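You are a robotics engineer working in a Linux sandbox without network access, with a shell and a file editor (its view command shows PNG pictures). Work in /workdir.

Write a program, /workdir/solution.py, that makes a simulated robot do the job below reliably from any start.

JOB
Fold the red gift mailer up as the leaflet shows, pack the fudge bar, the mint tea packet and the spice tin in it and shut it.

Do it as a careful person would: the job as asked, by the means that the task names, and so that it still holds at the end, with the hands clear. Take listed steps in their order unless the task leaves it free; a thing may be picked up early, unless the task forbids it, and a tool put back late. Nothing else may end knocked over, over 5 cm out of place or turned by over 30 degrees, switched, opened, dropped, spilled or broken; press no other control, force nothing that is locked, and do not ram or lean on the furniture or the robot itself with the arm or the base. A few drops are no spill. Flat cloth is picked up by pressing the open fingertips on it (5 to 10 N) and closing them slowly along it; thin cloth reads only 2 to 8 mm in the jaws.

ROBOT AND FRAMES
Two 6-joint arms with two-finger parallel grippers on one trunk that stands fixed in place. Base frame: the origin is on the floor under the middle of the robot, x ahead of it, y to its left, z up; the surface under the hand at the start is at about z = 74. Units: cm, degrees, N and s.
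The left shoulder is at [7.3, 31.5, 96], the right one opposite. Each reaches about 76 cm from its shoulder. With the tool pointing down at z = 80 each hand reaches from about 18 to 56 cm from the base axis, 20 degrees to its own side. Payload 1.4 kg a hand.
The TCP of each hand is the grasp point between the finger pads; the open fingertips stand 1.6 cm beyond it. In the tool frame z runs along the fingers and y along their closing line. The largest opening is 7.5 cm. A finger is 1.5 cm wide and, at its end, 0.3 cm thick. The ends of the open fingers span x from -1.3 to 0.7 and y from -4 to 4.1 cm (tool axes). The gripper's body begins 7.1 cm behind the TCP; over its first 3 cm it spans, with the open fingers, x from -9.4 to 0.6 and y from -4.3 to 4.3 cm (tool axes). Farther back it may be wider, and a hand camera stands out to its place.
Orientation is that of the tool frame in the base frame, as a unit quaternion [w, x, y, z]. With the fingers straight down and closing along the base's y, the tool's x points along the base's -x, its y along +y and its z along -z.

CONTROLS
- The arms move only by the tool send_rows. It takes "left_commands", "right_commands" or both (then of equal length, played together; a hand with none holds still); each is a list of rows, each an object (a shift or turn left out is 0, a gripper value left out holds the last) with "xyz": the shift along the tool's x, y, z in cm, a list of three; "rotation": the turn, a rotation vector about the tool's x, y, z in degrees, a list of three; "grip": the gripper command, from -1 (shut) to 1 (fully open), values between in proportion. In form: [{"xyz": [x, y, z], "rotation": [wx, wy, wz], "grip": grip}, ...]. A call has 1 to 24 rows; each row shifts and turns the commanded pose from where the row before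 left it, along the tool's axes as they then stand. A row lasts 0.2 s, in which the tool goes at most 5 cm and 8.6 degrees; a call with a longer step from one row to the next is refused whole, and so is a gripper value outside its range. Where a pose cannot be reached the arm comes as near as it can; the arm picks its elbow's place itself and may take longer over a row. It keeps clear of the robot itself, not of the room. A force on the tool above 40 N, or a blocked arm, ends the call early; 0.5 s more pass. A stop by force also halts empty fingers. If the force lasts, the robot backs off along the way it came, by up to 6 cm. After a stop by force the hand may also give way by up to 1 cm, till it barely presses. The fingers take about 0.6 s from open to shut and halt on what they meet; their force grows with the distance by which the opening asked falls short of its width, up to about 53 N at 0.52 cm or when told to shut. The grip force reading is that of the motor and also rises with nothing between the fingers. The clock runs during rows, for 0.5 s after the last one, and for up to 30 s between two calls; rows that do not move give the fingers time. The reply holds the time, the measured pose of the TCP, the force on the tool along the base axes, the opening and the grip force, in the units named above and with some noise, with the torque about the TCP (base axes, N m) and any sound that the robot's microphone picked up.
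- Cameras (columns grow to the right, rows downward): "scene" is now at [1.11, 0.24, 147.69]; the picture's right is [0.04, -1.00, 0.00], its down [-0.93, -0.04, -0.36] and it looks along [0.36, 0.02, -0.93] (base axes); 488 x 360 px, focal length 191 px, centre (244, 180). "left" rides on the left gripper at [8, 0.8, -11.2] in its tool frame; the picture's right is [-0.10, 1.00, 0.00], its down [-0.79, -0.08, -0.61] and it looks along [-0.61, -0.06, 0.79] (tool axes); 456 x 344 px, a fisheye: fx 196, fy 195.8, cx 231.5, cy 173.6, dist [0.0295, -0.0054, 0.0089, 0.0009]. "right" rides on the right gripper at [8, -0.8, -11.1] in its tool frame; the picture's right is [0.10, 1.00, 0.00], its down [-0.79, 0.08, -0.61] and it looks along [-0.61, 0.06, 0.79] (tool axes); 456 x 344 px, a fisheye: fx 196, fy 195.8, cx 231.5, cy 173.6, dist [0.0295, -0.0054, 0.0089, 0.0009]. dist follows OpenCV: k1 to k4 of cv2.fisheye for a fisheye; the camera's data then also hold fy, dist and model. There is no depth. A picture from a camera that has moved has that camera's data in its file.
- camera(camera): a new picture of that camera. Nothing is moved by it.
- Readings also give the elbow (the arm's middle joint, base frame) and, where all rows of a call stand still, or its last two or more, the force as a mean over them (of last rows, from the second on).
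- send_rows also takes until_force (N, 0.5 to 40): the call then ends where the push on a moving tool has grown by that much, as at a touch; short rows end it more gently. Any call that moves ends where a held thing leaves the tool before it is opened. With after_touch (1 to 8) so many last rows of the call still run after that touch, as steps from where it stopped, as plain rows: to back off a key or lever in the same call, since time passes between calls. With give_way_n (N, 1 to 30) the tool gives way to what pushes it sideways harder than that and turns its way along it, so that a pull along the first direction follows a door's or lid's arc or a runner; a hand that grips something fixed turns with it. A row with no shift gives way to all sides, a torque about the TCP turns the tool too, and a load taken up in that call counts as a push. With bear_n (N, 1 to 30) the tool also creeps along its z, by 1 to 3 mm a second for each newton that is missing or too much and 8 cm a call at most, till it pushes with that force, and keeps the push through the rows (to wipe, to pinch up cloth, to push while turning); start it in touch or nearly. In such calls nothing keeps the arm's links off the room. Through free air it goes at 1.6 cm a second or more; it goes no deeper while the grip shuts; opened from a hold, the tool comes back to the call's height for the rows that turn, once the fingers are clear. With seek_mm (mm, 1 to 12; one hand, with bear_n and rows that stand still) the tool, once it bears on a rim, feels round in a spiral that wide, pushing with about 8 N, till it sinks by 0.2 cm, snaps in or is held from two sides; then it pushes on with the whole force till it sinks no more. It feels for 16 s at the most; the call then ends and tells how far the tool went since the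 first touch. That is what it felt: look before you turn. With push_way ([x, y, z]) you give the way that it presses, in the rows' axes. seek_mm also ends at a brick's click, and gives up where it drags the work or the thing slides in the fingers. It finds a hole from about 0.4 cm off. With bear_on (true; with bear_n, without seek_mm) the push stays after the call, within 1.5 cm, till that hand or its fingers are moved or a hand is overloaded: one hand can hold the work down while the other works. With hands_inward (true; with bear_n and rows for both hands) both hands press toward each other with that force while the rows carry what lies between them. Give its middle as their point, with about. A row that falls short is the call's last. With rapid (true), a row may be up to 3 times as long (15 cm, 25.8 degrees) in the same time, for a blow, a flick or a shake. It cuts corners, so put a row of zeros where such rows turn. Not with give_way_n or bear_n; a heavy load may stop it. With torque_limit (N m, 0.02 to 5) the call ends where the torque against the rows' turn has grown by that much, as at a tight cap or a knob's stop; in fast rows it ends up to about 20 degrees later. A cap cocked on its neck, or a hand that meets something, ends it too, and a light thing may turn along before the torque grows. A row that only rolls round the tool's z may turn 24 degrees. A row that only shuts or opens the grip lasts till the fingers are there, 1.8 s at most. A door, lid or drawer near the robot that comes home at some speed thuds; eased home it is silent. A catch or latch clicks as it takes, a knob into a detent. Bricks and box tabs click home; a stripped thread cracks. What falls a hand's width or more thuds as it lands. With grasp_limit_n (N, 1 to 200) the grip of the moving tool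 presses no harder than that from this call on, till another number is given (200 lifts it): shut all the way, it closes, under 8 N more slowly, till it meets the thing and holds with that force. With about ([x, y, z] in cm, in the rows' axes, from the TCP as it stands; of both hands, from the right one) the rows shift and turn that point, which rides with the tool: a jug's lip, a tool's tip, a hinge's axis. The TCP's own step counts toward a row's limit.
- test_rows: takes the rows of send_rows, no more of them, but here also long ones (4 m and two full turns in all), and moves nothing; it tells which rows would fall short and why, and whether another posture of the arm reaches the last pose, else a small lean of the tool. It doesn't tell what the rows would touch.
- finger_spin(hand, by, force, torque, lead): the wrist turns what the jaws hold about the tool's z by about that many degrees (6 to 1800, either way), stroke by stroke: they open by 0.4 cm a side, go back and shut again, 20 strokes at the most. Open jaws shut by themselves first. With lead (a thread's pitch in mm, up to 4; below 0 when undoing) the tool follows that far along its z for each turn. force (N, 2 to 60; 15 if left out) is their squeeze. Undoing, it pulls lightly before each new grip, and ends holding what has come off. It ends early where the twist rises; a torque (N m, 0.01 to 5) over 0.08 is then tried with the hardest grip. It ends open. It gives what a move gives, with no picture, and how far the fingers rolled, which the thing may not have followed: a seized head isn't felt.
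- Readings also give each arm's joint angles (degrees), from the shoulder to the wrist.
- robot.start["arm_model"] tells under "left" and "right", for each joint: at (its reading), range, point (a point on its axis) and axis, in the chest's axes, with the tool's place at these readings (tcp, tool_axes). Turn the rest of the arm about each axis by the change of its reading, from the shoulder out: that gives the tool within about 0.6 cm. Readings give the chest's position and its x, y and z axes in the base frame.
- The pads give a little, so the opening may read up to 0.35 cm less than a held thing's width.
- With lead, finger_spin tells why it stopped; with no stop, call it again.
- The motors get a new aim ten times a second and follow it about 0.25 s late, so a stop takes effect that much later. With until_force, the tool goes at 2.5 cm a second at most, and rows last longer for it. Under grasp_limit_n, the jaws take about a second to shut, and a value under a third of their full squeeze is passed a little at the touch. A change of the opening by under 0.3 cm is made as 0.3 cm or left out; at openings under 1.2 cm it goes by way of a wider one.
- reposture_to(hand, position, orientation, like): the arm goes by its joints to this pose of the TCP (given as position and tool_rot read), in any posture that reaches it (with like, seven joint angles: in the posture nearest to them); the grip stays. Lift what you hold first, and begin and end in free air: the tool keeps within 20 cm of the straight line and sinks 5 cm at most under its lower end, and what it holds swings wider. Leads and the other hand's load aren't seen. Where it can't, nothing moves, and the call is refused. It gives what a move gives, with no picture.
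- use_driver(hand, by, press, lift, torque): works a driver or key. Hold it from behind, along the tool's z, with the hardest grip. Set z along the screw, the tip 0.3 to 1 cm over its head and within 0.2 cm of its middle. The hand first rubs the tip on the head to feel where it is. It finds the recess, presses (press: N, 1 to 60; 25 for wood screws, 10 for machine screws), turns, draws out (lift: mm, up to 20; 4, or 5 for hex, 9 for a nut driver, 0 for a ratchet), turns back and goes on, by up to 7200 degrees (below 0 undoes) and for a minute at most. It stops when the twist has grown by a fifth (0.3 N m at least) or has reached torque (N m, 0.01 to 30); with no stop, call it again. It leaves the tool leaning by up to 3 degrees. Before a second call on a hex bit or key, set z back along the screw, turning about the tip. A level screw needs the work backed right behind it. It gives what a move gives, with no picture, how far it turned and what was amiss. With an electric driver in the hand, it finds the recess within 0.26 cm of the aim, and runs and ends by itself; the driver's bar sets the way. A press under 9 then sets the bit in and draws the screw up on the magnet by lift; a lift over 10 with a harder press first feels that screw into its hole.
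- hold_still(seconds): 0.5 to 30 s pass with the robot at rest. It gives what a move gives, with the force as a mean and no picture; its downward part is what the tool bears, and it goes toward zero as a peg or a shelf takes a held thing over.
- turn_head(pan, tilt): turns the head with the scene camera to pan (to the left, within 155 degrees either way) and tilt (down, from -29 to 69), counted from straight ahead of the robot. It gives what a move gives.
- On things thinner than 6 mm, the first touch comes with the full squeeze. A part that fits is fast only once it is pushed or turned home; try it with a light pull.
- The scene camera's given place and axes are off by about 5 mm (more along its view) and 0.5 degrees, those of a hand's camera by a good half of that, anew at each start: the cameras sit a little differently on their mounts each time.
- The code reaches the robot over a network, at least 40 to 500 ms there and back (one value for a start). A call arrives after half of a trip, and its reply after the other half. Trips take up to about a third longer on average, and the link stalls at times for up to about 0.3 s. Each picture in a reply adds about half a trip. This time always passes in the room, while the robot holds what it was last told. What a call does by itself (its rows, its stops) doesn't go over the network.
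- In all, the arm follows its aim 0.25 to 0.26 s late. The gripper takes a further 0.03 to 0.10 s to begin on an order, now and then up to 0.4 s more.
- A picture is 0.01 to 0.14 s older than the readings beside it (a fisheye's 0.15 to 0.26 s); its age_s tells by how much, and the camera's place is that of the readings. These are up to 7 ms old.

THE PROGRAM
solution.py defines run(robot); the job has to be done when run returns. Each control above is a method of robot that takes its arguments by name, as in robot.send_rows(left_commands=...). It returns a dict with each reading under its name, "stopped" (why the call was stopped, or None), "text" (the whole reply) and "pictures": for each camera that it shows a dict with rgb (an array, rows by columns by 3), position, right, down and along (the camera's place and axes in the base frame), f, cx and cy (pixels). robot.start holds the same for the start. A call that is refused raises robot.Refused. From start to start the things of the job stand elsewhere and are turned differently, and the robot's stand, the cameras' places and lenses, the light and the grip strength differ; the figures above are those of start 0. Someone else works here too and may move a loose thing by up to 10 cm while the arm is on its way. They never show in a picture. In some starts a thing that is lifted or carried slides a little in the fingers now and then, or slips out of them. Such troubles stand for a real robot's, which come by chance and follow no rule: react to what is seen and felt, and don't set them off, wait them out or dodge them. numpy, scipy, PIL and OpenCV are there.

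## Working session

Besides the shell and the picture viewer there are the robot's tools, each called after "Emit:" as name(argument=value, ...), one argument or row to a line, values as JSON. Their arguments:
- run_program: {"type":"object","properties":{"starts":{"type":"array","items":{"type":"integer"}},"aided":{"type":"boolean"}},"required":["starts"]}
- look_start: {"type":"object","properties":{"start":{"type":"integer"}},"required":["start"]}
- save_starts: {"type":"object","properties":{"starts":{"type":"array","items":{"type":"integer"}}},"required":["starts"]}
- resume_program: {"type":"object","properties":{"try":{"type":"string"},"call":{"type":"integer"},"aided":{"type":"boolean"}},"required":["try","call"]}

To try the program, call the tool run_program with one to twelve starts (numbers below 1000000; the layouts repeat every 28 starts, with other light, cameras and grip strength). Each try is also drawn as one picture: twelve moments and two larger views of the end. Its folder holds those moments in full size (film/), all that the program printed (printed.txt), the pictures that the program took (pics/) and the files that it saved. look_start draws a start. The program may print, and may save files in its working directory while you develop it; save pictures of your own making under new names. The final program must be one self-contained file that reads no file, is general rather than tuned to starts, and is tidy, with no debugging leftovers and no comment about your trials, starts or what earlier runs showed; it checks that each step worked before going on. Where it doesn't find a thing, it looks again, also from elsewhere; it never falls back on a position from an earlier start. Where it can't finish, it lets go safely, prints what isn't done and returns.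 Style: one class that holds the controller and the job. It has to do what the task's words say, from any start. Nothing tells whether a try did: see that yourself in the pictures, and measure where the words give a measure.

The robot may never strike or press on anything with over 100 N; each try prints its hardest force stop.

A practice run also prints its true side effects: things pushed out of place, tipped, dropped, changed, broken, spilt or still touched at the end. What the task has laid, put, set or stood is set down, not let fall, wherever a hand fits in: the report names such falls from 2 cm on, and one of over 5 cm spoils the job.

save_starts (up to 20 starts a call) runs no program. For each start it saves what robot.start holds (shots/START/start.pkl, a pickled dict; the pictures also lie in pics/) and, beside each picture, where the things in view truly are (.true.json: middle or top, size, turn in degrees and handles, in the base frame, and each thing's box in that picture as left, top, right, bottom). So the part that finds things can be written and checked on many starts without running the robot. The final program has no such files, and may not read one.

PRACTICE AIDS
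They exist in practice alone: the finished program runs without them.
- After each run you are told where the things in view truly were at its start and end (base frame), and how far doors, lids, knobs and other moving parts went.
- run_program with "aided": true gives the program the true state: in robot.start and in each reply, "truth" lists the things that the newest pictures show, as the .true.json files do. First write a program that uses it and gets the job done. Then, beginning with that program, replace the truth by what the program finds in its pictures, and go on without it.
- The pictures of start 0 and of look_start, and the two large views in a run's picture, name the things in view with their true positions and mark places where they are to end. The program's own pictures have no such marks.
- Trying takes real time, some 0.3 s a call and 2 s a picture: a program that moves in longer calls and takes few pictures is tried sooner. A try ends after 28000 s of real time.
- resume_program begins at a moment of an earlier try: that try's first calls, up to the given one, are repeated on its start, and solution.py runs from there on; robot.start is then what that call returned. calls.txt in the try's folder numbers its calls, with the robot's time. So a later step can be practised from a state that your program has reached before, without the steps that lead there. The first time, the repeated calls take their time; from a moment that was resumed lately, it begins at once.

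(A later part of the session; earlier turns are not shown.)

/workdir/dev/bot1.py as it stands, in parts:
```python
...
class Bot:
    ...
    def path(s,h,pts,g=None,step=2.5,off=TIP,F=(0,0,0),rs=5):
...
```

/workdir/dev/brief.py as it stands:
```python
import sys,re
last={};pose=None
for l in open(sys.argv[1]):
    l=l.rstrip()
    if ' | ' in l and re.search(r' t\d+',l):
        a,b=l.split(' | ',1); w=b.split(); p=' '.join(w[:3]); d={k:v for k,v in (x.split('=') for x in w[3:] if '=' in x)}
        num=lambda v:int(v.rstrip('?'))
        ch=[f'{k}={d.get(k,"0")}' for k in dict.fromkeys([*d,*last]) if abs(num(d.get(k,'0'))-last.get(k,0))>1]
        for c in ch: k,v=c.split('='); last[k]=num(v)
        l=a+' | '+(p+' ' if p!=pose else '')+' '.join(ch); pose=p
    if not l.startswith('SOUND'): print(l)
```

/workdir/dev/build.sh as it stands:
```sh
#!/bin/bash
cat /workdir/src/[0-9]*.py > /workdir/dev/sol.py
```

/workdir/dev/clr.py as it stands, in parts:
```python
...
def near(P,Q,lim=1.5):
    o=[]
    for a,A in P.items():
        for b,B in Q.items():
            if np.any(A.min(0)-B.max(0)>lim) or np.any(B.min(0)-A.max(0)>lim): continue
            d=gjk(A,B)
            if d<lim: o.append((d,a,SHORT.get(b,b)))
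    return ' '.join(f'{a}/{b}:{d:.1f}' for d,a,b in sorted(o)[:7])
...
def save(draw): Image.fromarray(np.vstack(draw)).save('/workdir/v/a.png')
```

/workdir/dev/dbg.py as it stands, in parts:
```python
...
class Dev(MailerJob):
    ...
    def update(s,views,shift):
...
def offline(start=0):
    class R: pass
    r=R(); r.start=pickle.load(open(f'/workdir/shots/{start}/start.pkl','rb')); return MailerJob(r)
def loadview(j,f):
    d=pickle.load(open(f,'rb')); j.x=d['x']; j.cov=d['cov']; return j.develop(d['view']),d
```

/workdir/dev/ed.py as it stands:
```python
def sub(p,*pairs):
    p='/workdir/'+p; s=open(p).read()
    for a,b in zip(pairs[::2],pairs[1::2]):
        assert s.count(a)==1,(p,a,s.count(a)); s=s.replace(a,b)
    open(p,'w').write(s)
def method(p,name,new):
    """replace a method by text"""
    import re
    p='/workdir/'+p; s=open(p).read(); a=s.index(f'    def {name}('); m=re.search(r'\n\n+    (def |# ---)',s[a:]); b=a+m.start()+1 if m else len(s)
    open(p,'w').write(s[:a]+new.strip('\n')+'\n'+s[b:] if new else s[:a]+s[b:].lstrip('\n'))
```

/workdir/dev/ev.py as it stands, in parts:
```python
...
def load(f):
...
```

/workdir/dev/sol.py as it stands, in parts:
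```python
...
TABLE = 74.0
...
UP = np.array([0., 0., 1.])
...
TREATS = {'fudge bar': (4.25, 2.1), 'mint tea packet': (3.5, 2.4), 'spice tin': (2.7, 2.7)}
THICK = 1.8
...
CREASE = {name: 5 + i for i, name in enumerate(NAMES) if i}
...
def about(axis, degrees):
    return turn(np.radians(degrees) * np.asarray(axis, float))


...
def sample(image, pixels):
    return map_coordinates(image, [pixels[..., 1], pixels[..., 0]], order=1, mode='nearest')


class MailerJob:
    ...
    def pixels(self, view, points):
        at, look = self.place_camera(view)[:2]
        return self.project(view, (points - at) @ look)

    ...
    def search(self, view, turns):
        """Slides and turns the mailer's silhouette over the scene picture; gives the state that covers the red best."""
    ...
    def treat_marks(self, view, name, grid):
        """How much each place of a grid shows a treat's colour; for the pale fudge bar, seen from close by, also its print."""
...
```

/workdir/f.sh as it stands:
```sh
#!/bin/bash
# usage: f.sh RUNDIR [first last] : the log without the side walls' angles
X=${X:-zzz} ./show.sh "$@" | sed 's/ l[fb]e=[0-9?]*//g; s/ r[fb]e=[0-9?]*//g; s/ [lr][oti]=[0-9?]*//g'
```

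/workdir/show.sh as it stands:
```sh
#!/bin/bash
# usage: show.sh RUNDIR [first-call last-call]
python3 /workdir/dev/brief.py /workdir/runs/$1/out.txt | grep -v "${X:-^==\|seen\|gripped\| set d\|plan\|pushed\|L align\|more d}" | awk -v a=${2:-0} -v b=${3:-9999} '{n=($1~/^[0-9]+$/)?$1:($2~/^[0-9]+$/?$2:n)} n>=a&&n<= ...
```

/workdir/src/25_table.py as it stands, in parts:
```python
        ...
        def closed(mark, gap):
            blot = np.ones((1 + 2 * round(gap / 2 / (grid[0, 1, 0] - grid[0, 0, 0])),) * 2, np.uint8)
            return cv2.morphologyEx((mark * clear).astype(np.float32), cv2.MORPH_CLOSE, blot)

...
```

```bash
cd /workdir; W=140 ./f.sh 098_start14 535 605 | grep -v "^==\|take_front"; grep "laid" runs/098_start14/out.txt | sed 's/ |.*//'; echo; W=150 ./f.sh 098_start17 403 440 | grep -v "^=="; echo; X=zzz W=150 ./show.sh 098_start25 268 430 | grep -v "^==\| [0-9]* [23]\.[0-9]* d"
```

```text
539 front held 0.21 d -3.4,-6.0,4.2 at -3.8,-5.6,3.9 F 1,4,11 | 
541 half d 7.5,3.6,14.6 at 7.3,3.6,14.6 F 2,4,-3 | back=91 lid=-24 rw=103
542 over d 3.6,8.3,13.0 at 3.6,8.4,12.9 F 2,-5,4 | back=88 lid=-37 rw=165
549 L fold_wing<step2 [] | lid=-28 rw=97
549 >> the lid is not shut | 
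552 w 3.84 d 3.5,2.7,16.6 at 3.0,2.8,17.5 F -0,8,6 | back=90 lid=-5 flap=114
557 w 3.87 d 3.5,0.7,15.7 at 2.9,1.2,16.9 F -1,6,6 | lid=5
558 w 3.57 d 3.5,-0.6,14.7 at 2.9,-0.4,16.1 F -1,5,6 | lid=18
559 w 3.63 d 3.5,-1.8,13.5 at 3.0,-2.0,14.7 F 1,4,6 | lid=30
560 w 3.72 d 3.5,-2.7,12.2 at 3.1,-3.4,12.7 F -0,2,6 | 38.9,-0.1,74.1 -90 t0 lid=45
561 w 3.72 d 3.5,-3.3,11.0 at 3.2,-4.2,11.0 F -1,3,2 | lid=57
562 w 3.72 d 3.5,-3.7,9.7 at 3.4,-4.7,9.2 F -2,3,2 | 39.1,-0.4,74.1 -90 t0 lid=69 flap=110
563 w 3.66 d 3.5,-4.0,8.2 at 3.4,-4.6,8.0 F 3,-1,9 | 39.7,-0.8,74.1 -89 t0 lid=76 flap=102
565 pushed d 3.5,-1.2,7.6 at 3.2,0.2,8.6 F 2,1,10 | lid=82 flap=97
568 touched d 0.0,-3.4,7.4 at 0.3,-3.4,9.1 F 5,-1,19 | 
573 pressed 16 d 0.0,-3.4,7.4 at 0.6,-3.7,8.5 F 4,-1,27 | lid=84 flap=95
579 L press_lid<close_lid [] | 
579 >> the lid is not shut | 
581 touched d 0.0,-3.4,7.4 at 0.2,-3.6,9.0 F 4,-0,18 | 
586 pressed 16 d 0.0,-3.4,7.4 at 0.4,-3.9,8.4 F 4,-1,27 | 
592 L press_lid<close_lid [flap-9] | 
592 >> the lid is not shut | 
594 touched d -0.0,-3.4,7.4 at 0.2,-3.6,9.0 F 4,-1,19 | 
599 pressed 16 d -0.0,-3.4,7.4 at 0.4,-3.8,8.4 F 5,-5,26 | 
605 L press_lid<close_lid [flap-8] | 
605 >> the lid is not shut | 
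ABORT the lid is not shut
454 laid d -2.8,0.5,0.6 at -2.9,0.3,0.9 F -0,-1,8
477 laid d 2.9,0.5,0.6 at 3.0,0.3,1.0 F -3,-4,8
500 laid d 0.0,0.5,2.4 at -0.1,0.5,2.7 F -1,-1,7

403 L bend_flap<step2 [-0.3,-0.4,0.1] | 39.8,0.7,74.2 -88 t0 back=89 lid=-26 flap=77?
407 >> the fudge bar is not packed | 40.0,0.8,74.1 -88 t0 back=87 lid=-19
413 fudge bar [33.2 41.3 13.9] seen None 0.39 (8, 24) | back=89 lid=-25
416 >> the fudge bar is not packed | back=87 lid=-19
422 fudge bar [33.2 41.3 13.9] seen None 0.36 (8, 24) | back=89 lid=-25
425 >> the fudge bar is not packed | back=87 lid=-19
431 fudge bar [33.2 41.3 13.9] seen [33.3 41.6 11.8] 0.61 (8, 24) | back=89 lid=-25
434 fudge bar [33.3 41.6 11.8] seen None 0.39 (8, 24) | 
437 >> the fudge bar is not packed | back=87 lid=-19
ABORT the fudge bar is not packed

268 held d -5.7,-3.5,1.7 at -5.6,-3.5,1.4 F -2,5,-4 | 40.0,-1.0,74.2 -93 t0 
273 L fold_ear<step2 [0.3,0.6,0.4 lid-6] | 40.0,-1.0,74.1 -93 t0 flap=12? lfe=94
273 >> the left side is not latched | 
275 seated d -24.2,-3.0,0.0 at -24.1,-2.9,0.1 F -7,-4,4 | 40.0,-1.0,74.2 -93 t0 
276 lifted d -21.1,-3.0,6.1 at -21.6,-3.0,6.1 F -4,5,2 | lt=16 li=33
283 L crease_side<close_side [0.3,0.6,0.4 lid-5] | 40.0,-1.0,74.1 -93 t0 flap=8? lt=3 li=14 rbe=-34
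283 >> the left side is not latched | 
285 under d -19.0,-2.3,1.1 at -19.2,-2.6,0.9 F -3,4,-4 | lo=7 lt=12 li=26
286 up d -10.0,-2.3,6.6 at -9.9,-2.4,6.6 F -2,4,-4 | 40.0,-1.0,74.2 -93 t0 lo=85 lt=4 li=15
297 squeezed 0.86 d -8.6,-1.3,1.1 at -8.5,-1.1,1.2 F 5,4,-2 | 40.0,-1.1,74.1 -93 t0 back=83 lt=68 li=112
301 pinch 5 6.0 d -8.8,-1.3,3.6 at -8.6,-1.0,3.8 F 1,-1,-0 | 40.0,-1.0,74.2 -93 t0 
305 drawn 24 0.93 7.3 d -8.8,-1.3,3.6 at -8.7,-2.3,1.6 F 3,2,9 | 39.9,-1.0,74.1 -93 t0 lt=71 li=109
310 pinch 8 7.7 d -8.8,-1.3,3.6 at -8.6,-1.0,3.9 F -1,-1,-0 | 39.9,-1.0,74.2 -93 t0 lt=69 li=111
314 drawn 24 0.93 9.2 d -8.8,-1.3,3.6 at -8.7,-2.0,2.0 F 3,3,12 | 39.9,-1.0,74.1 -93 t0 lbe=89 lt=71 li=109
319 pinch 11 9.5 d -8.8,-1.3,3.6 at -8.7,-1.0,3.6 F 1,1,-1 | 39.9,-1.0,74.2 -93 t0 lt=68 li=112
324 drawn 28 0.93 10.6 d -8.8,-1.3,3.6 at -8.8,-2.1,1.7 F 3,4,12 | 39.9,-0.9,74.1 -93 t0 lt=71 li=109
331 L latch_side<close_side [0.3,0.5,0.4 lid-4 lfe+8 lt+17 li-18] | flap=4? lbe=92? lo=51 lt=46 li=66
331 >> the left side is not latched | 
333 under d -19.0,-2.3,1.1 at -18.8,-2.6,0.9 F -3,3,-3 | lbe=89
334 up d -10.0,-2.3,6.6 at -9.7,-2.4,6.7 F -2,6,-3 | lo=88
345 squeezed 0.86 d -8.6,-1.3,1.1 at -8.8,-1.1,1.0 F 4,3,-2 | 39.9,-1.0,74.1 -93 t0 lo=90 lt=68 li=112
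349 pinch 5 5.4 d -8.8,-1.3,3.6 at -8.9,-0.9,3.5 F 1,1,-1 | 39.9,-0.9,74.2 -93 t0 
352 drawn 20 0.93 5.0 d -8.8,-1.3,3.6 at -8.9,-2.0,1.9 F 3,3,8 | 39.9,-0.9,74.1 -93 t0 lt=71 li=109
357 pinch 8 5.0 d -8.8,-1.3,3.6 at -8.9,-0.9,3.7 F 1,-0,0 | 39.9,-0.9,74.2 -93 t0 lt=69 li=112
361 drawn 24 0.93 6.6 d -8.8,-1.3,3.6 at -9.0,-2.5,1.2 F 2,3,8 | 39.8,-0.8,74.1 -92 t0 lt=72 li=108
366 pinch 11 13.8 d -8.8,-1.3,3.6 at -8.9,-0.7,3.8 F -1,-1,0 | 39.8,-0.8,74.2 -92 t0 lid=9 lt=69 li=111
371 drawn 28 0.93 11.3 d -8.8,-1.3,3.6 at -9.0,-1.8,1.9 F 3,3,14 | 39.8,-0.8,74.1 -92 t0 lt=71 li=109
378 L latch_side<close_side [0.4,0.6,0.4 lfe+7 lt+21 li-22] | 39.7,-0.8,74.1 -92 t0 flap=2? lbe=92? lo=51 lt=43 li=67 rbe=-36?
378 >> the left side is not latched | 
380 under d -19.0,-2.3,1.1 at -19.0,-2.5,0.8 F -2,4,-3 | lbe=88
381 up d -10.0,-2.3,6.6 at -9.7,-2.3,6.7 F -1,6,-3 | 39.7,-0.8,74.2 -92 t0 lo=88
392 squeezed 0.86 d -8.6,-1.3,1.1 at -8.8,-1.0,1.1 F 4,4,-0 | 39.8,-0.8,74.1 -92 t0 lo=90 lt=68 li=112
396 pinch 5 25.3 d -8.8,-1.3,3.6 at -8.8,-0.8,3.6 F -0,-0,-1 | 39.8,-0.8,74.2 -92 t0 lt=70 li=110
402 drawn 32 0.9 24.9 d -8.8,-1.3,3.6 at -9.0,-1.7,2.7 F 2,2,25 | 39.7,-0.8,74.1 -92 t0 
407 pinch 5 5.2 d -8.8,-1.3,3.6 at -8.8,-1.1,3.4 F -0,-0,-1 | 39.7,-0.8,74.2 -92 t0 
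411 drawn 24 0.93 6.3 d -8.8,-1.3,3.6 at -9.0,-2.5,1.2 F 3,3,8 | 39.7,-0.8,74.1 -92 t0 lt=74 li=107
416 pinch 8 24.5 d -8.8,-1.3,3.6 at -8.9,-0.9,3.8 F 1,-2,-0 | 
422 drawn 32 0.9 25.1 d -8.8,-1.3,3.6 at -9.1,-1.8,2.8 F 1,1,25 | li=105
429 L latch_side<close_side [0.4,0.7,0.6 lfe+5 lt-8 li+6] | 39.7,-0.8,74.2 -92 t0 lbe=92? flap=0
429 >> the left side is not latched | 
ABORT the left side is not latched
```

```bash
cd /workdir; cat src/25_table.py; cat > dev/inbox.py <<'E'
import sys; sys.path.insert(0,'/workdir/dev')
from dbg import *
for d in sys.argv[1:]:
    out=''
    for f in sorted(glob.glob(d+'/m_[0-9]*.pkl')):
        m=pickle.load(open(f,'rb')); s=m['state']; T=m['truth']
        if len(s['done'])==2 and not s['treats']:
            b=T['box']; R=about(UP,b['yaw'])
            out+=' | '+' '.join(f"{n[:3]} {np.round((np.array(T[n]['centre'])-b['centre'])@R,1)[:2].tolist()} {(T[n]['yaw']-b['yaw'])%180-90:.0f}" for n in TREATS if n in T) if len(out)<10 or 'last' in f else ''
    print(d[5:],out)
E
python3 dev/inbox.py runs/09[148]_start* | grep "|"
```

```text
    # ---------------------------------------------------------------- the table, the leaflet and the treats

    def survey(self, view):
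        """Finds the table's near edge as a line x = a + b y, and the leaflet's outline on the table."""
        ys = np.arange(-50, 50.1)
        a, b = np.meshgrid(np.arange(16, 40, .25), np.linspace(-.08, .08, 17))
        lines = np.stack(np.broadcast_arrays(a[..., None] + b[..., None] * ys, ys, TABLE), -1)
        inner, outer = (self.pixels(view, lines + [step, 0, 0]) for step in (.8, -.8))
        wood = np.hypot(sample(view['warm'], inner), sample(view['yellow'], inner)) < .15
        steps = np.clip(sample(view['light'], inner) - sample(view['light'], outer), -.2, .5) * wood * sample(view['clear'], outer)
        best = steps.sum(2).argmax()
        self.edge = np.array([a.flat[best], b.flat[best]])
        grid = self.table_grid(.5, 0)
        pixel = self.pixels(view, grid)
        paper = (sample(view['warm'] + view['yellow'], pixel) < -.27) & (sample(view['clear'], pixel) > 0)
        paper &= (grid[..., 0] > self.edge[0] + 30) & (np.abs(grid[..., 1]) < 48)
        _, labels, stats, _ = cv2.connectedComponentsWithStats(paper.astype(np.uint8))
        large = np.isin(labels, 1 + np.flatnonzero(stats[1:, cv2.CC_STAT_AREA] > 300))
        outline = cv2.convexHull(np.argwhere(large.T).astype(np.int32)) if large.any() else np.array([[-1, -1]])
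        inside = cv2.fillConvexPoly(np.zeros(large.shape, np.uint8), outline, 1)
        self.leaflet_map = (cv2.distanceTransform(1 - inside, cv2.DIST_L2, 5) - cv2.distanceTransform(inside, cv2.DIST_L2, 5)) / 2

    def from_leaflet(self, points):
        cells = np.clip((points[..., :2] - [5, -70]) * 2, 0, [179, 279]).astype(int)
        return self.leaflet_map[cells[..., 1], cells[..., 0]]

    def from_edge(self, points):
        return points[..., 0] - self.edge[0] - self.edge[1] * points[..., 1]

    def treat_marks(self, view, name, grid):
        """How much each place of a grid shows a treat's colour; for the pale fudge bar, seen from close by, also its print."""
        def closed(mark, gap):
            blot = np.ones((1 + 2 * round(gap / 2 / (grid[0, 1, 0] - grid[0, 0, 0])),) * 2, np.uint8)
            return cv2.morphologyEx((mark * clear).astype(np.float32), cv2.MORPH_CLOSE, blot)

        pixel = self.pixels(view, grid)
        warm, yellow, clear = (sample(view[key], pixel) for key in ('warm', 'yellow', 'clear'))
        wood = (clear > 0) & (np.hypot(warm, yellow) < .25)
        if wood.any():
            warm, yellow = warm - np.median(warm[wood]), yellow - np.median(yellow[wood])
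        green = np.clip(-warm / .3 - .3, 0, 1) * (yellow > -.2)
        if name == 'mint tea packet':
            return [closed(green, .8)]
        if name == 'spice tin':
            return [closed(np.clip(yellow / .4, -.2, 1) * (np.abs(warm) < .15), .8)]
        pale = (closed(green, 2) < .4) & (warm > -.27) & (sample(view['redness'], pixel) < .33)
        cream = closed(np.clip(-(warm + yellow) / .16 - .4, 0, 1) * pale, .8)
        if view['name'] not in HANDS:
            return [cream]
        ink = sample(cv2.morphologyEx(view['light'], cv2.MORPH_BLACKHAT, np.ones((7, 7), np.uint8)), pixel)
        return [cream, closed(np.clip(ink / .08 - .5, 0, 1) * pale, 1.2)]

    def match_treat(self, view, name, grid, yaws):
        """Slides a treat's shape over its marks on a grid of places; gives the best score and (x, y, yaw)."""
        cell, marks = grid[0, 1, 0] - grid[0, 0, 0], self.treat_marks(view, name, grid)
        reach = round(6.5 / cell)
        places = np.stack(np.meshgrid(*[np.arange(-reach, reach + 1) * cell] * 2), -1)
        ray = grid.mean((0, 1)) - self.place_camera(view)[0]
        allowed = (self.from_leaflet(grid) > 2) & (self.from_edge(grid) > -1) & (np.abs(grid[..., 1]) < 60)
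        allowed[:reach // 2] = allowed[-reach // 2:] = allowed[:, :reach // 2] = allowed[:, -reach // 2:] = False
        best = 0., None
        for yaw in yaws:
            if name == 'spice tin':
                outlines = [np.linalg.norm(places, axis=-1) - 1.7]
            else:
                levels = np.linspace(0, -THICK, 5)[:, None, None, None]
                cuts = (np.abs((places + levels * ray[:2] / ray[2]) @ about(UP, yaw)[:2, :2]) - TREATS[name]).max(-1)
                outlines = cuts.min(0), cuts[0] + .3
            scores = allowed
            for mark, outside in zip(marks, outlines):
                inner, ring = np.clip(.5 - outside / cell, 0, 1), np.clip(.5 - (outside - 1.2) / cell, 0, 1)
                shape = inner / inner.sum() - (ring - inner) / (ring - inner).sum()
                score = cv2.filter2D(mark, -1, shape.astype(np.float32), borderType=cv2.BORDER_REPLICATE)
                scores = scores * np.maximum(score, 0) ** (1 / len(marks))
            if scores.max() > best[0]:
                best = scores.max(), np.array([*grid.reshape(-1, 3)[scores.argmax(), :2], yaw])
        return best

    def find_treat(self, view, name, near=None, reach=5.):
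        """Where a view shows a treat on the table, anywhere or near a place, or None."""
        def patch(middle, reach, cell):
            steps = np.arange(-reach, reach + cell / 2, cell)
            return np.stack(np.broadcast_arrays(middle[0] + steps, middle[1] + steps[:, None], TABLE + THICK), -1)

        grid = self.table_grid(.5, THICK) if near is None else patch(near, reach + 3, .25)
        yaws = np.zeros(1) if name == 'spice tin' else np.arange(0, 180, 15.)
        place = self.match_treat(view, name, grid, yaws)[1]
        if place is None:
            return None
        score, place = self.match_treat(view, name, patch(place, 8, .15), place[2] + (yaws - yaws.mean()) / 7)
        self.score = score
        return place if score > (.33 if name == 'spice tin' else .4 if view['name'] in HANDS else .52) else None

    def in_box(self, view, place):
        """Whether a treat that a view shows at a place lies in the box, in truth."""
        at = self.place_camera(view)[0]
        return self.cast(*self.unfold(self.x)[:2], at, unit([[*place[:2], TABLE + THICK] - at]))[0][0] >= 0
091_start0  | fud [-2.7, -0.1] -1 min [3.0, 0.2] 1 spi [-0.2, 0.7] -9
091_start1  | fud [-2.7, -0.1] 0 min [3.0, -0.1] 0 spi [0.1, -0.3] -22
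091_start10  | fud [-3.2, -0.0] -1 min [2.6, -0.1] 1 spi [-0.2, 0.3] 85
091_start13  | fud [-3.1, 0.2] -1 min [2.7, 0.6] 0 spi [0.1, 1.0] 48
091_start2  | fud [-2.7, -0.5] -1 min [2.9, -0.7] -1 spi [0.1, 0.3] 15
091_start22  | fud [-2.9, -0.2] -1 min [2.8, -0.5] -1 spi [0.0, 0.5] -20
091_start27  | fud [-2.9, -0.9] 0 min [2.8, -0.8] -1 spi [-0.2, 0.2] -18
091_start6  | fud [-2.9, 0.5] -1 min [2.7, 0.2] 0 spi [0.2, 0.2] -71
091_start7  | fud [-2.7, -0.3] -1 min [2.9, -0.5] -1 spi [0.0, 0.7] 8
094_start11  | fud [-3.5, 0.6] -1 min [2.9, -0.2] 0 spi [0.4, 0.3] -75
094_start14  | fud [-2.9, 0.9] -2 min [3.1, -1.0] -3 spi [0.1, 0.3] -1
094_start16  | fud [-3.2, 0.2] -1 min [2.7, -0.8] 0 spi [-0.2, 0.8] 50
094_start17  | fud [-2.9, -1.1] 1 min [2.7, -0.6] 0 spi [-0.1, 0.8] 65
094_start18  | fud [-3.5, 0.7] -3 min [2.6, -0.0] 0 spi [0.1, 0.3] 67
094_start19  | fud [-3.3, 0.3] -1 min [2.8, -0.3] 0 spi [0.4, 0.9] 2
094_start3  | fud [-2.9, 0.3] 0 min [2.9, -0.2] -1 spi [0.2, 0.4] -47
094_start5  | fud [-3.3, 1.1] 0 min [2.6, 0.2] 0 spi [-0.1, 0.7] 59
094_start8  | fud [-2.8, 0.4] -1 min [2.9, 0.3] 0 spi [-0.2, 0.3] -20
094_start9  | fud [-2.9, -0.0] -1 min [2.7, -0.6] -1 spi [-0.0, 0.8] -15
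098_start12  | fud [-3.1, 0.2] -2 min [2.6, -1.0] -1 spi [-0.2, 0.7] 72
098_start14  | fud [-3.0, 0.6] -1 min [2.6, -1.6] -3 spi [0.1, 0.6] -1
098_start15  | fud [-2.8, 0.4] 0 min [3.0, -0.3] -1 spi [0.0, 0.4] 35
098_start18  | fud [-3.2, 0.7] -1 min [2.7, -0.1] 1 spi [-0.2, 0.5] 47
098_start20  | fud [-3.5, 0.5] -1 min [2.7, -0.3] -1 spi [0.0, 0.1] 65
098_start21  | fud [-3.3, 0.9] 0 min [2.5, 0.6] 1 spi [0.2, 0.5] -79
098_start23  | fud [-3.3, -0.5] -1 min [2.7, -0.1] -1 spi [0.1, 0.6] -8
098_start24  | fud [-3.1, -0.0] 1 min [2.7, 0.2] 1 spi [-0.0, 0.5] 31
098_start26  | fud [-3.0, 0.5] -1 min [2.8, -0.3] 0 spi [0.2, 0.7] -24
098_start4  | fud [-3.1, 0.8] -2 min [2.7, -0.2] 0 spi [0.1, 0.7] 75
```

```bash
cd /workdir; ls runs/098_start17/p4*.png | tr '\n' ' '; cat dev/t5.py; cat > dev/t6.py <<'E'
import sys; sys.path.insert(0,'/workdir/dev')
from dbg import *
j=offline(17); m=pickle.load(open('runs/098_start17/m_407.pkl','rb')); j.__dict__.update(m['state'])
ims=[]
for f in ('p413_left','p431_left','p434_left'):
    v,d=loadview(j,f'runs/098_start17/{f}.pkl'); near=np.array([33.2,41.5]); steps=np.arange(-8,8.01,.15)
    g=np.stack(np.broadcast_arrays(near[0]+steps,near[1]+steps[:,None],TABLE+THICK),-1); px=j.pixels(v,g)
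    rgb=np.stack([sample(v['rgb'][...,i].astype(float),px) for i in range(3)],-1)
    ms=j.treat_marks(v,'fudge bar',g)
    row=np.hstack([rgb]+[np.repeat(a[...,None]*255,3,2) for a in ms]).astype(np.uint8); row=cv2.resize(row,None,fx=2,fy=2)
    ims.append(np.hstack([cv2.resize(v['rgb'],(284,row.shape[0])),row]))
Image.fromarray(np.vstack(ims)).save('v/a.png')
E
python3 dev/t6.py
```

```text
runs/098_start17/p409_scene.png runs/098_start17/p413_left.png runs/098_start17/p418_scene.png runs/098_start17/p422_left.png runs/098_start17/p427_scene.png runs/098_start17/p431_left.png runs/098_start17/p434_left.png import sys,re; sys.path.insert(0,'/workdir/dev')
from dbg import *
from multiprocessing import Pool
name=sys.argv[1]
def one(run):
    txt=open(f'runs/{run}/out.txt').read(); m=re.search(r'bias \[(.*?)\]',txt)
    if not m: return []
    b=np.array(m[1].split(),float); s=int(run.split('start')[1]); j=offline(s)
    ms=sorted(glob.glob(f'runs/{run}/m_0[1-9]*.pkl')+glob.glob(f'runs/{run}/m_end.pkl')); st=pickle.load(open(ms[0],'rb')); j.__dict__.update(st['state'])
    c0=np.array(pickle.load(open(sorted(glob.glob(f'runs/{run}/p*.pkl'))[0],'rb'))['truth']['box']['centre'][:2]); out=[]; seen=set()
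    calls=[int(l.split()[0]) for l in txt.split('\n') if re.match(r'\d+ '+name+r' \[',l)]
    for f in sorted(glob.glob(f'runs/{run}/p*.pkl')):
        n=int(f.split('/p')[1][:3]); sc='scene' in f
        if n<37 or not(sc or n in calls): continue
        d=pickle.load(open(f,'rb')); t=d['truth'].get(name)
        if not t or t['n']!=n or t['centre'][2]>75: continue
        key=(sc,tuple(np.round(t['centre'],0)),tuple(np.round(d['view']['position'],0)//2))
        if key in seen: continue
        seen.add(key); v,d=loadview(j,f); tp=about(UP,b[2])[:2,:2]@(t['centre'][:2]-c0)+c0+b[:2]
        j.score=0; p=j.find_treat(v,name,None if sc else tp+[.7,-.7]); s1=j.score
        px=j.pixels(v,np.array([*tp,75.5])+np.array([[a,c,0] for a in(-5.5,5.5) for c in (-5.5,5.5)])); cv2.fillConvexPoly(v['clear'],cv2.convexHull(px.astype(np.int32)),0)
        j.score=0; j.find_treat(v,name,None if sc else tp,12 if not sc else 5); s2=j.score
        e=[9,9,99] if p is None else [*((p[:2]-tp)@about(UP,t['yaw'])[:2,:2]),(p[2]-t['yaw']-b[2]+90)%180-90]
        out.append((f[5:-4],sc,s1,s2,*e))
    return out
runs=[os.path.basename(r) for r in sorted(glob.glob('runs/0[6-9]*')+glob.glob('runs/1*')) if os.path.exists(r+'/out.txt') and int(os.path.basename(r)[:3])>=int(sys.argv[2])]
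with Pool(8) as p: R=sum(p.map(one,runs),[])
for sc in (True,False):
    A=np.array([r[2:] for r in R if r[1]==sc]); print('scene' if sc else 'hand',len(A),'score',np.percentile(A[:,0],[0,10,50]),'false',np.percentile(A[:,1],[50,90,100]),'err',np.percentile(np.abs(A[:,2:]),[50,90,100],axis=0).T.round(1).tolist())
for r in R:
    if r[2]<.4 or r[3]>.3 or max(abs(r[4]),abs(r[5]))>1.7 or (abs(r[6])>7 and 'tin' not in name): print(r[0],np.round(r[2:],2))
```

View /workdir/v/a.png

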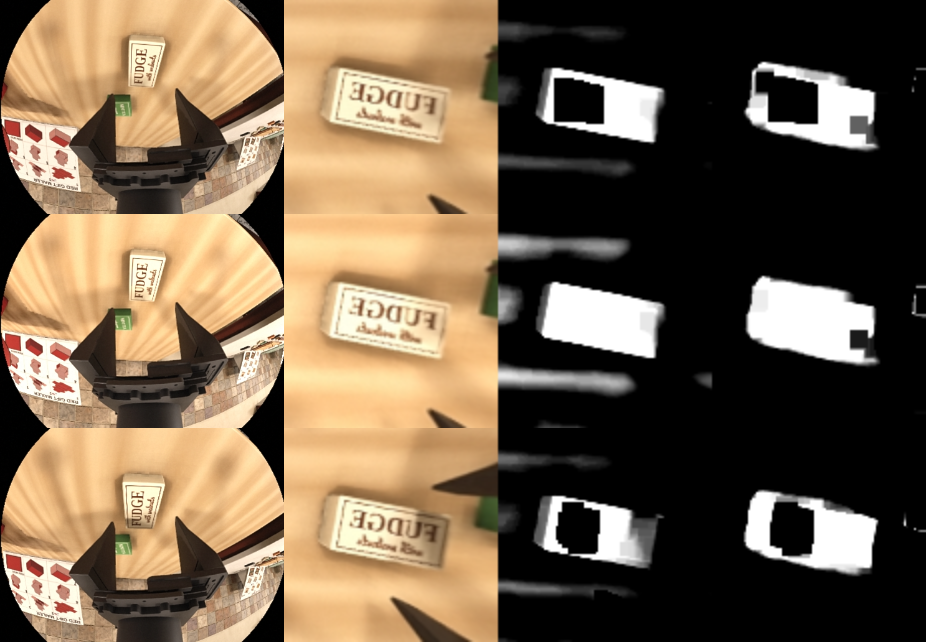

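```bash
cd /workdir; echo base; python3 dev/t5.py 'fudge bar' 71 | tail -12; python3 - <<'E'
import sys; sys.path.insert(0,'/workdir/dev')
from ed import *
sub('src/25_table.py',"pale = (closed(green, 2) < .4) & (warm > -.27)","pale = (closed(green, 2) < .7) & (warm > -.3)")
E
bash dev/build.sh; echo new; python3 dev/t5.py 'fudge bar' 71 | tail -12; for n in 'mint tea packet' 'spice tin'; do python3 dev/t5.py "$n" 91 | tail -8; done
```

```text
base
094_start9/p455_left [ 0.62  0.43 -0.75 -0.14  1.79]
094_start9/p458_left [ 0.61  0.34 -0.62 -0.08 -0.35]
098_start12/p038_scene [0.79 0.37 0.26 0.06 0.87]
098_start12/p102_scene [0.63 0.42 0.58 0.08 3.44]
098_start15/p038_scene [0.78 0.42 0.56 0.32 1.2 ]
098_start15/p103_scene [0.76 0.39 0.64 0.38 1.48]
098_start17/p413_left [ 0.38  0.    9.    9.   99.  ]
098_start17/p434_left [ 0.39  0.01  9.    9.   99.  ]
098_start23/p038_scene [ 0.8   0.33 -0.17 -0.04  0.99]
098_start23/p062_scene [ 0.77  0.34 -0.19  0.05  3.57]
098_start25/p092_scene [0.65 0.25 0.02 0.71 9.32]
098_start26/p038_scene [0.73 0.32 0.81 0.3  0.02]
new
094_start8/p062_scene [ 0.72  0.38  0.18 -0.03  2.74]
094_start9/p039_scene [ 0.79  0.41 -0.06  0.17 -0.78]
094_start9/p063_scene [ 0.71  0.38 -0.57 -0.05  3.94]
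094_start9/p455_left [ 0.62  0.43 -0.75 -0.14  1.79]
094_start9/p458_left [ 0.61  0.34 -0.62 -0.08 -0.35]
098_start12/p038_scene [0.79 0.37 0.26 0.06 0.87]
098_start12/p102_scene [0.63 0.42 0.58 0.08 3.44]
098_start15/p038_scene [0.78 0.42 0.56 0.32 1.2 ]
098_start15/p103_scene [0.76 0.39 0.64 0.38 1.48]
098_start23/p038_scene [ 0.8   0.33 -0.17 -0.04  0.99]
098_start23/p062_scene [ 0.77  0.34 -0.19  0.05  3.57]
098_start26/p038_scene [0.73 0.32 0.81 0.3  0.02]
scene 69 score [0.64 0.69 0.76] false [0.01 0.03 0.05] err [[0.2, 0.4, 0.7], [0.1, 0.3, 0.5], [2.0, 3.2, 5.4]]
hand 118 score [0.58 0.74 0.8 ] false [0.   0.02 0.09] err [[0.7, 1.2, 2.7], [0.2, 0.5, 0.8], [1.1, 3.2, 4.9]]
091_start22/p453_left [ 0.85  0.   -1.7  -0.28 -1.  ]
091_start22/p456_left [ 0.82  0.01 -2.65 -0.22 -1.  ]
scene 65 score [0.43 0.51 0.57] false [0.16 0.23 0.26] err [[0.3, 0.8, 1.1], [0.3, 0.7, 1.0], [38.5, 84.5, 89.8]]
hand 115 score [0.52 0.74 0.79] false [0.13 0.19 0.4 ] err [[0.2, 0.4, 0.7], [0.2, 0.7, 1.0], [38.4, 85.2, 89.8]]
091_start27/p048_right [  0.75   0.33  -0.22   0.04 -36.64]
091_start27/p051_right [  0.8    0.4   -0.22   0.04 -36.64]
```

```bash
cd /workdir; cat > dev/latch.py <<'E'
import sys,re; sys.path.insert(0,'/workdir/dev')
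from dbg import *
for d in sys.argv[1:]:
    L=open(d+'/out.txt').read().split('\n'); out=''; est=None; first=True
    for i,l in enumerate(L):
        if ' L ' in l: last=l
        if ' squeezed ' in l:
            g=lambda n,l=l:(re.search(' '+n+r'=(-?\d+)',l) or [0,'?'])[1]
            n=int(last.split()[0]); k=[f for f in glob.glob(d+'/m_*.pkl')]
            draws=[]
            for m in L[i+1:]:
                if ' L ' in m: break
                if ' drawn ' in m: draws.append(m.split()[2]+'/'+m.split()[4])
            ok=' lt=8' in m or ' rt=8' in m
            out+=f" [f{g('front')} b{g('back')} {re.search(r'L (....)',last)[1]} {' '.join(draws)}]"
    print(d[5:],out)
E
python3 dev/latch.py runs/09[148]_start*
```

```text
091_start0  [f87 b86 crea 24/19.1] [f91 b88 open 24/20.1]
091_start1  [f87 b86 crea 24/18.0] [f91 b88 open 24/17.9]
091_start10  [f87 b86 crea 24/19.6] [f91 b88 open 20/20.7]
091_start13  [f87 b85 crea 28/17.1 32/24.7] [f91 b88 open 28/22.6]
091_start2  [f86 b86 crea 24/20.5] [f91 b88 open 32/20.3]
091_start22  [f86 b86 crea 32/36.5 32/5.3 32/20.3] [f91 b88 open 20/5.7]
091_start27  [f87 b87 crea 32/21.5] [f91 b88 open 0/21.7]
091_start3 
091_start5 
091_start6  [f85 b85 crea 28/8.5 24/6.9 32/25.2] [f91 b88 open 28/18.6]
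091_start7  [f87 b86 crea 28/20.2] [f91 b88 open 20/6.2]
091_start9 
094_start11  [f88 b86 crea 28/19.4] [f91 b88 open 28/18.7]
094_start12  [f86 b85 take 24/6.1 32/9.6 32/35.5]
094_start14  [f88 b86 crea 28/20.5] [f91 b88 open 20/8.4]
094_start15 
094_start16  [f86 b85 crea 28/7.7 24/10.2] [f91 b88 open 24/8.1 20/10.5]
094_start17  [f88 b86 crea 0/18.7] [f91 b88 open 28/20.6]
094_start18  [f86 b86 crea 20/8.8] [f91 b88 open 14/6.0]
094_start19  [f87 b86 crea 20/5.4] [f91 b88 open 28/21.6]
094_start3  [f87 b88 crea 0/17.6] [f91 b88 open 0/18.7]
094_start5  [f87 b86 crea 32/18.5] [f91 b88 open 28/18.5]
094_start8  [f88 b86 crea 28/19.7] [f91 b88 open 28/20.4]
094_start9  [f87 b86 crea 24/4.2 32/33.6 20/12.1] [f91 b88 open 24/21.0]
098_start12  [f88 b86 crea 0/20.0] [f91 b88 open 32/20.2]
098_start14  [f83 b86 stra 28/8.5 32/24.9 20/7.6] [f91 b88 open 28/20.4]
098_start15  [f87 b86 crea 0/22.3] [f91 b88 open 32/20.8]
098_start17  [f87 b87 crea 28/20.1] [f91 b88 open 28/20.7]
098_start18  [f85 b86 crea 28/19.7] [f91 b88 open 24/18.3]
098_start20  [f87 b86 crea 28/16.0 28/23.6] [f91 b88 open 14/6.1]
098_start21  [f85 b85 crea 32/41.9 20/47.8] [f91 b88 open 32/21.8]
098_start23  [f88 b86 crea 32/20.2] [f91 b88 open 0/20.8]
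098_start24  [f86 b85 stra 14/4.6] [f91 b88 open 32/21.7 0/7.6]
098_start25  [f82 b83 crea 24/7.3 24/9.2 28/10.6] [f82 b83 latc 20/5.0 24/6.6 28/11.3] [f83 b82 latc 32/24.9 24/6.3 32/25.1]
098_start26  [f87 b87 crea 24/18.3] [f91 b88 open 20/6.5]
098_start4  [f87 b86 crea 28/19.6] [f91 b88 open 32/19.9]
```

```bash
cd /workdir; grep -h -A1 " straight d" runs/0[89]*/out.txt | sed 's/ [lr][a-z]*=[-0-9?]*//g; s/ flap.*//; s/|.* t[0-9] /| /' | grep -v "^--" | paste - - | cut -c1-170 | tail -14; cat > dev/fb.py <<'E'
import sys; sys.path.insert(0,'/workdir/dev')
from dbg import *
from multiprocessing import Pool
def one(d):
    o=[]
    for f in sorted(glob.glob(d+'/m_[0-9]*.pkl')):
        m=pickle.load(open(f,'rb')); s=m['state']; T=m['truth']; x=s['x']
        if not s['done'] and max(x[CREASE['left inner']],x[CREASE['right inner']])>.15 and s['front_holder']:
            return d[5:],[np.degrees(x[CREASE[k]])-T[k]['now'] for k in('front','back')]+[T[k]['now'] for k in('front','back')]+[np.degrees(s['cov'][CREASE[k],CREASE[k]]**.5) for k in('front','back')]
with Pool(8) as p: R=[r for r in p.map(one,glob.glob('runs/09[148]_start*')) if r]
A=np.array([r[1] for r in R]); print(A.mean(0),A.std(0)); print([(r[0],np.round(r[1][:4],1).tolist()) for r in R if max(abs(r[1][0]),abs(r[1][1]))>2 or min(r[1][2:4])<85])
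E
python3 dev/fb.py
```

```text
254 straight d 7.3,6.4,4.5 at 7.7,6.7,4.2 F 1,8,-4 | front=88 back=86	259 L straighten_back<step2 [] | front=88 back=82
261 straight d 7.3,6.4,4.5 at 7.5,6.7,4.3 F 1,9,-4 | front=88 back=86	266 L straighten_back<step2 [] | front=88 back=82
292 straight d 7.3,6.4,4.5 at 7.5,6.5,4.4 F 1,8,-3 | front=87 back=89	297 L straighten_back<close_side [] | front=87 back=89
293 straight d 7.3,6.4,4.5 at 8.4,8.0,5.3 F 8,9,0 | front=88 back=80	298 L straighten_back<close_side [back+6] | front=88 back=77
219 straight d 7.6,6.4,3.3 at 7.5,6.2,3.3 F 3,7,-4 | front=88 back=92	224 L straighten_back<close_side [0.2,-0.4,-1.0 lbe-5] | front=87 back=92
315 straight d -7.6,6.4,3.3 at -7.5,6.4,3.3 F -3,7,-4 | front=87 back=92	320 L straighten_back<close_side [lbe+7] | front=87 back=92
259 straight d -7.6,6.4,3.3 at -7.3,6.4,3.2 F -1,9,-5 | front=88 back=92	264 L straighten_back<close_side [0.0,0.4,0.2 lbe+5] | front=88 back=92
298 straight d -7.6,6.7,3.3 at -7.5,6.6,3.2 F -3,8,-3 | front=87 back=92	303 L straighten_back<close_side [lfe-4] | front=87 back=92
384 straight d 7.6,6.7,3.3 at 8.2,6.8,2.3 F 3,6,-3 | front=87 back=92	389 L straighten_back<close_side [0.7,-0.2,-0.5 rfe+27 rbe+6] | front=87 back=92
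273 straight d 7.6,6.7,3.3 at 7.7,6.5,3.2 F 2,8,-5 | front=83 back=92	278 L straighten_back<close_side [lid-7 lfe-5 lw+6 rt-4] | front=83 back=92
354 straight d 7.6,6.7,3.3 at 7.4,6.5,3.3 F 4,8,-5 | front=83 back=91	359 L straighten_back<close_side [-0.5,0.0,0.7] | front=83 back=91
367 straight d 7.6,6.9,3.3 at 7.4,6.6,3.3 F 4,8,-4 | front=83 back=90	372 L straighten_back<close_side [-0.5,0.0,0.8] | front=83 back=90
412 straight d 7.6,7.2,3.3 at 7.4,6.6,3.2 F 3,6,-5 | front=86 back=84	417 L straighten_back<close_side [-0.3,-0.1,0.6 rbe-5 rt-31 ri+32] | front=86 back=84
[ 0.24  1.48 86.31 84.68  0.53  0.53] [0.68 0.54 1.39 2.31 0.15 0.05]
[('094_start9', [-1.3, 1.1, 86.6, 84.6]), ('091_start7', [0.2, 1.2, 87.1, 84.7]), ('094_start16', [-0.3, 1.0, 85.8, 83.7]), ('094_start17', [-0.1, 2.5, 87.6, 85.8]), ('094_start3', [1.0, 2.3, 86.7, 88.7]), ('098_start14', [-0.8, 2.6, 82.8, 79.7]), ('091_start6', [-0.1, 0.9, 84.9, 85.4]), ('091_start13', [0.6, 1.3, 86.9, 83.7]), ('098_start20', [-0.7, 1.8, 86.8, 84.7]), ('098_start24', [1.2, 2.3, 83.4, 79.9]), ('098_start21', [1.4, 1.9, 85.0, 84.9]), ('098_start4', [1.0, 2.1, 87.1, 85.2]), ('098_start25', [-0.3, 1.6, 81.7, 86.6]), ('091_start2', [1.4, 1.2, 86.1, 83.9]), ('091_start0', [0.3, 1.4, 86.9, 84.1]), ('091_start22', [0.4, 1.3, 85.9, 84.1]), ('094_start12', [0.3, 1.9, 86.9, 77.5]), ('094_start15', [0.7, 0.9, 86.4, 80.8]), ('098_start23', [0.4, 0.9, 87.6, 83.6]), ('094_start11', [0.6, 0.6, 87.5, 84.4])]
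```

```bash
cd /workdir; X=zzz W=150 ./show.sh 098_start24 349 420 | grep -v "^==\| [0-9]* [23]\.[0-9]* d"; echo; X=zzz W=150 ./show.sh 098_start18 95 125 | grep -v "^=="; echo;  X=zzz W=150 ./show.sh 098_start24 70 90 | grep -v "^=="; grep -A12 "left side is not" runs/098_start23/out.txt | grep "L crease\|lifted" | cut -c1-150
```

```text
352 L crease_side<close_side [-0.6,-0.0,0.8 lid-5] | rt=3 ri=15
352 >> the right side is not latched | ro=6 rt=-12
354 straight d 7.6,6.7,3.3 at 7.4,6.5,3.3 F 4,8,-5 | back=91 rt=3 ro=0
359 L straighten_back<close_side [-0.5,0.0,0.7] | flap=2? lbe=-18?
365 L lean_back<close_side [-0.5,-0.1,0.9 lid-5] | back=71 lbe=-16 flap=0
367 straight d 7.6,6.9,3.3 at 7.4,6.6,3.3 F 4,8,-4 | back=90
372 L straighten_back<close_side [-0.5,0.0,0.8] | 
378 L lean_back<close_side [-0.5,-0.1,0.8 lid-4] | back=71
380 under d 19.0,-2.3,1.1 at 19.1,-2.7,0.9 F 3,4,-4 | 41.1,-1.8,74.2 -89 t0 ro=7 rt=11 ri=28
381 up d 10.0,-2.3,6.6 at 9.8,-2.6,6.9 F 3,5,-3 | ro=85 rt=4 ri=17
388 TROUBLE the right hand is caught | 
NOTE 394 left hand out of reach, approached as far as the arm can row 1 (row 1: the arm can't take that pose from this posture; short by 0.0 cm and 3.
398 L insist<insist [-0.3,0.2,-0.1 front+7 rt-31 ri+111] | 41.1,-1.9,74.1 -90 t0 front=69 back=76 lid=7 rfe=93 rbe=91 ro=52 rt=32 ri=24
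398 >> the right side is not latched | 
402 L take_front<close_side [lid-4 lbe-4] | lid=12 ro=48? ri=53? rt=0
409 L take_front<close_side [rbe-4] | 39.7,-0.4,74.2 -91 t0 front=86 ro=51 ri=58?
409 front held 0.22 d -3.5,-6.3,4.2 at -3.6,-6.0,4.1 F 4,3,11 | 
412 straight d 7.6,7.2,3.3 at 7.4,6.6,3.2 F 3,6,-5 | 39.6,-0.4,74.2 -91 t0 back=84 rt=32 ri=24
417 L straighten_back<close_side [-0.3,-0.1,0.6 rbe-5 rt-31 ri+32] | 
419 under d 19.0,-2.3,1.1 at 18.9,-2.5,1.0 F 4,3,-4 | 
420 up d 10.0,-2.3,6.6 at 9.5,-2.5,6.8 F 2,5,-3 | ro=87

96 seated d 10.2,22.7,0.0 at 9.7,22.1,0.1 F 3,0,-1 | 
98 lifted d 10.2,16.9,12.9 at 9.9,16.7,12.7 F -1,13,-0 | back=41 lid=12 rw=6
104 L crease_back<raise_front [] | back=13 lid=-2 rw=0
105 >> the front wall is not up | 40.6,0.9,75.3 -90 t12 
NOTE 106 right hand out of reach, approached as far as the arm can row 8 (row 8: the arm would meet the other arm; short by 3.4 cm and 3.0 degrees)
106 TROUBLE right hand out of reach, approached as far as the arm can: row 8 (row 8: the arm would meet the other arm; short by 3.4 cm and 3.0 degrees
NOTE 107 left hand out of reach, approached as far as the arm can row 1 (row 1: the arm would meet the other arm; short by 0.8 cm and 1.0 degrees)
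117 L insist<insist [tip4 front+9 back-11] | front=-9 back=24
117 >> the front wall is not up | 
122 L hold<crease_front [] | 40.5,0.9,74.1 -90 t0 back=13 front=0
122 hold 21 d -0.0,-7.7,0.3 at -0.3,-8.6,0.4 F -0,-1,27 | lt=2

71 spice tin [ 29.2 -29.2   0. ] seen [ 29.3 -29.1   0. ] 0.78 (0, 28) | 
75 gripped 5.24 6.5 0.3 d -22.7,32.6,0.7 at -22.7,32.5,0.9 F -0,1,-0 | 
77 set d -36.9,38.5,0.4 at -37.4,38.5,0.9 F 3,1,10 | 
STOP 78 stopped in row 1 (right hand): the force on the tool passed  [-0.5, -0.5, -0.2] [0.8, 1.0, 2.1]
78 TROUBLE stopped in row 1 (right hand): the force on the tool passed its limit at 40 N (the readings are from after the stop); the commanded pose is
83 L insist<insist [] | rw=84?
83 >> the front wall is not up | 
423 lifted d -21.1,-3.0,6.1 at -19.6,-2.9,6.1 F 1,6,-2 | 38.4,0.5,74.2 -90 t0 front=91 back=89 lid=5 flap=-2? lfe=95 lbe=91 li=2 rfe=90? rbe=89? ro=90
430 L crease_side<close_side [-0.4,0.1,-0.7 lbe+9] | 38.4,0.5,74.2 -90 t0 front=91 back=89 lid=5 flap=-2? lfe=95 lbe=91 li=2 rfe=90? rbe=89 ro=90 rt=8
433 lifted d -21.1,-3.0,6.1 at -20.8,-3.2,6.1 F -2,6,-0 | 38.4,0.5,74.2 -90 t0 front=91 back=89 lid=5? flap=-2? lfe=95 lbe=91 lt=16 li=42 rfe=90? rbe=
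440 L crease_side<close_side [-0.4,0.1,-0.7 lbe+9 lo-6 lt+6 li+6] | 38.4,0.5,74.2 -90 t0 front=91 back=89 lid=5 flap=-3? lfe=95 lbe=91 lo=5 lt=-5 li=2
```

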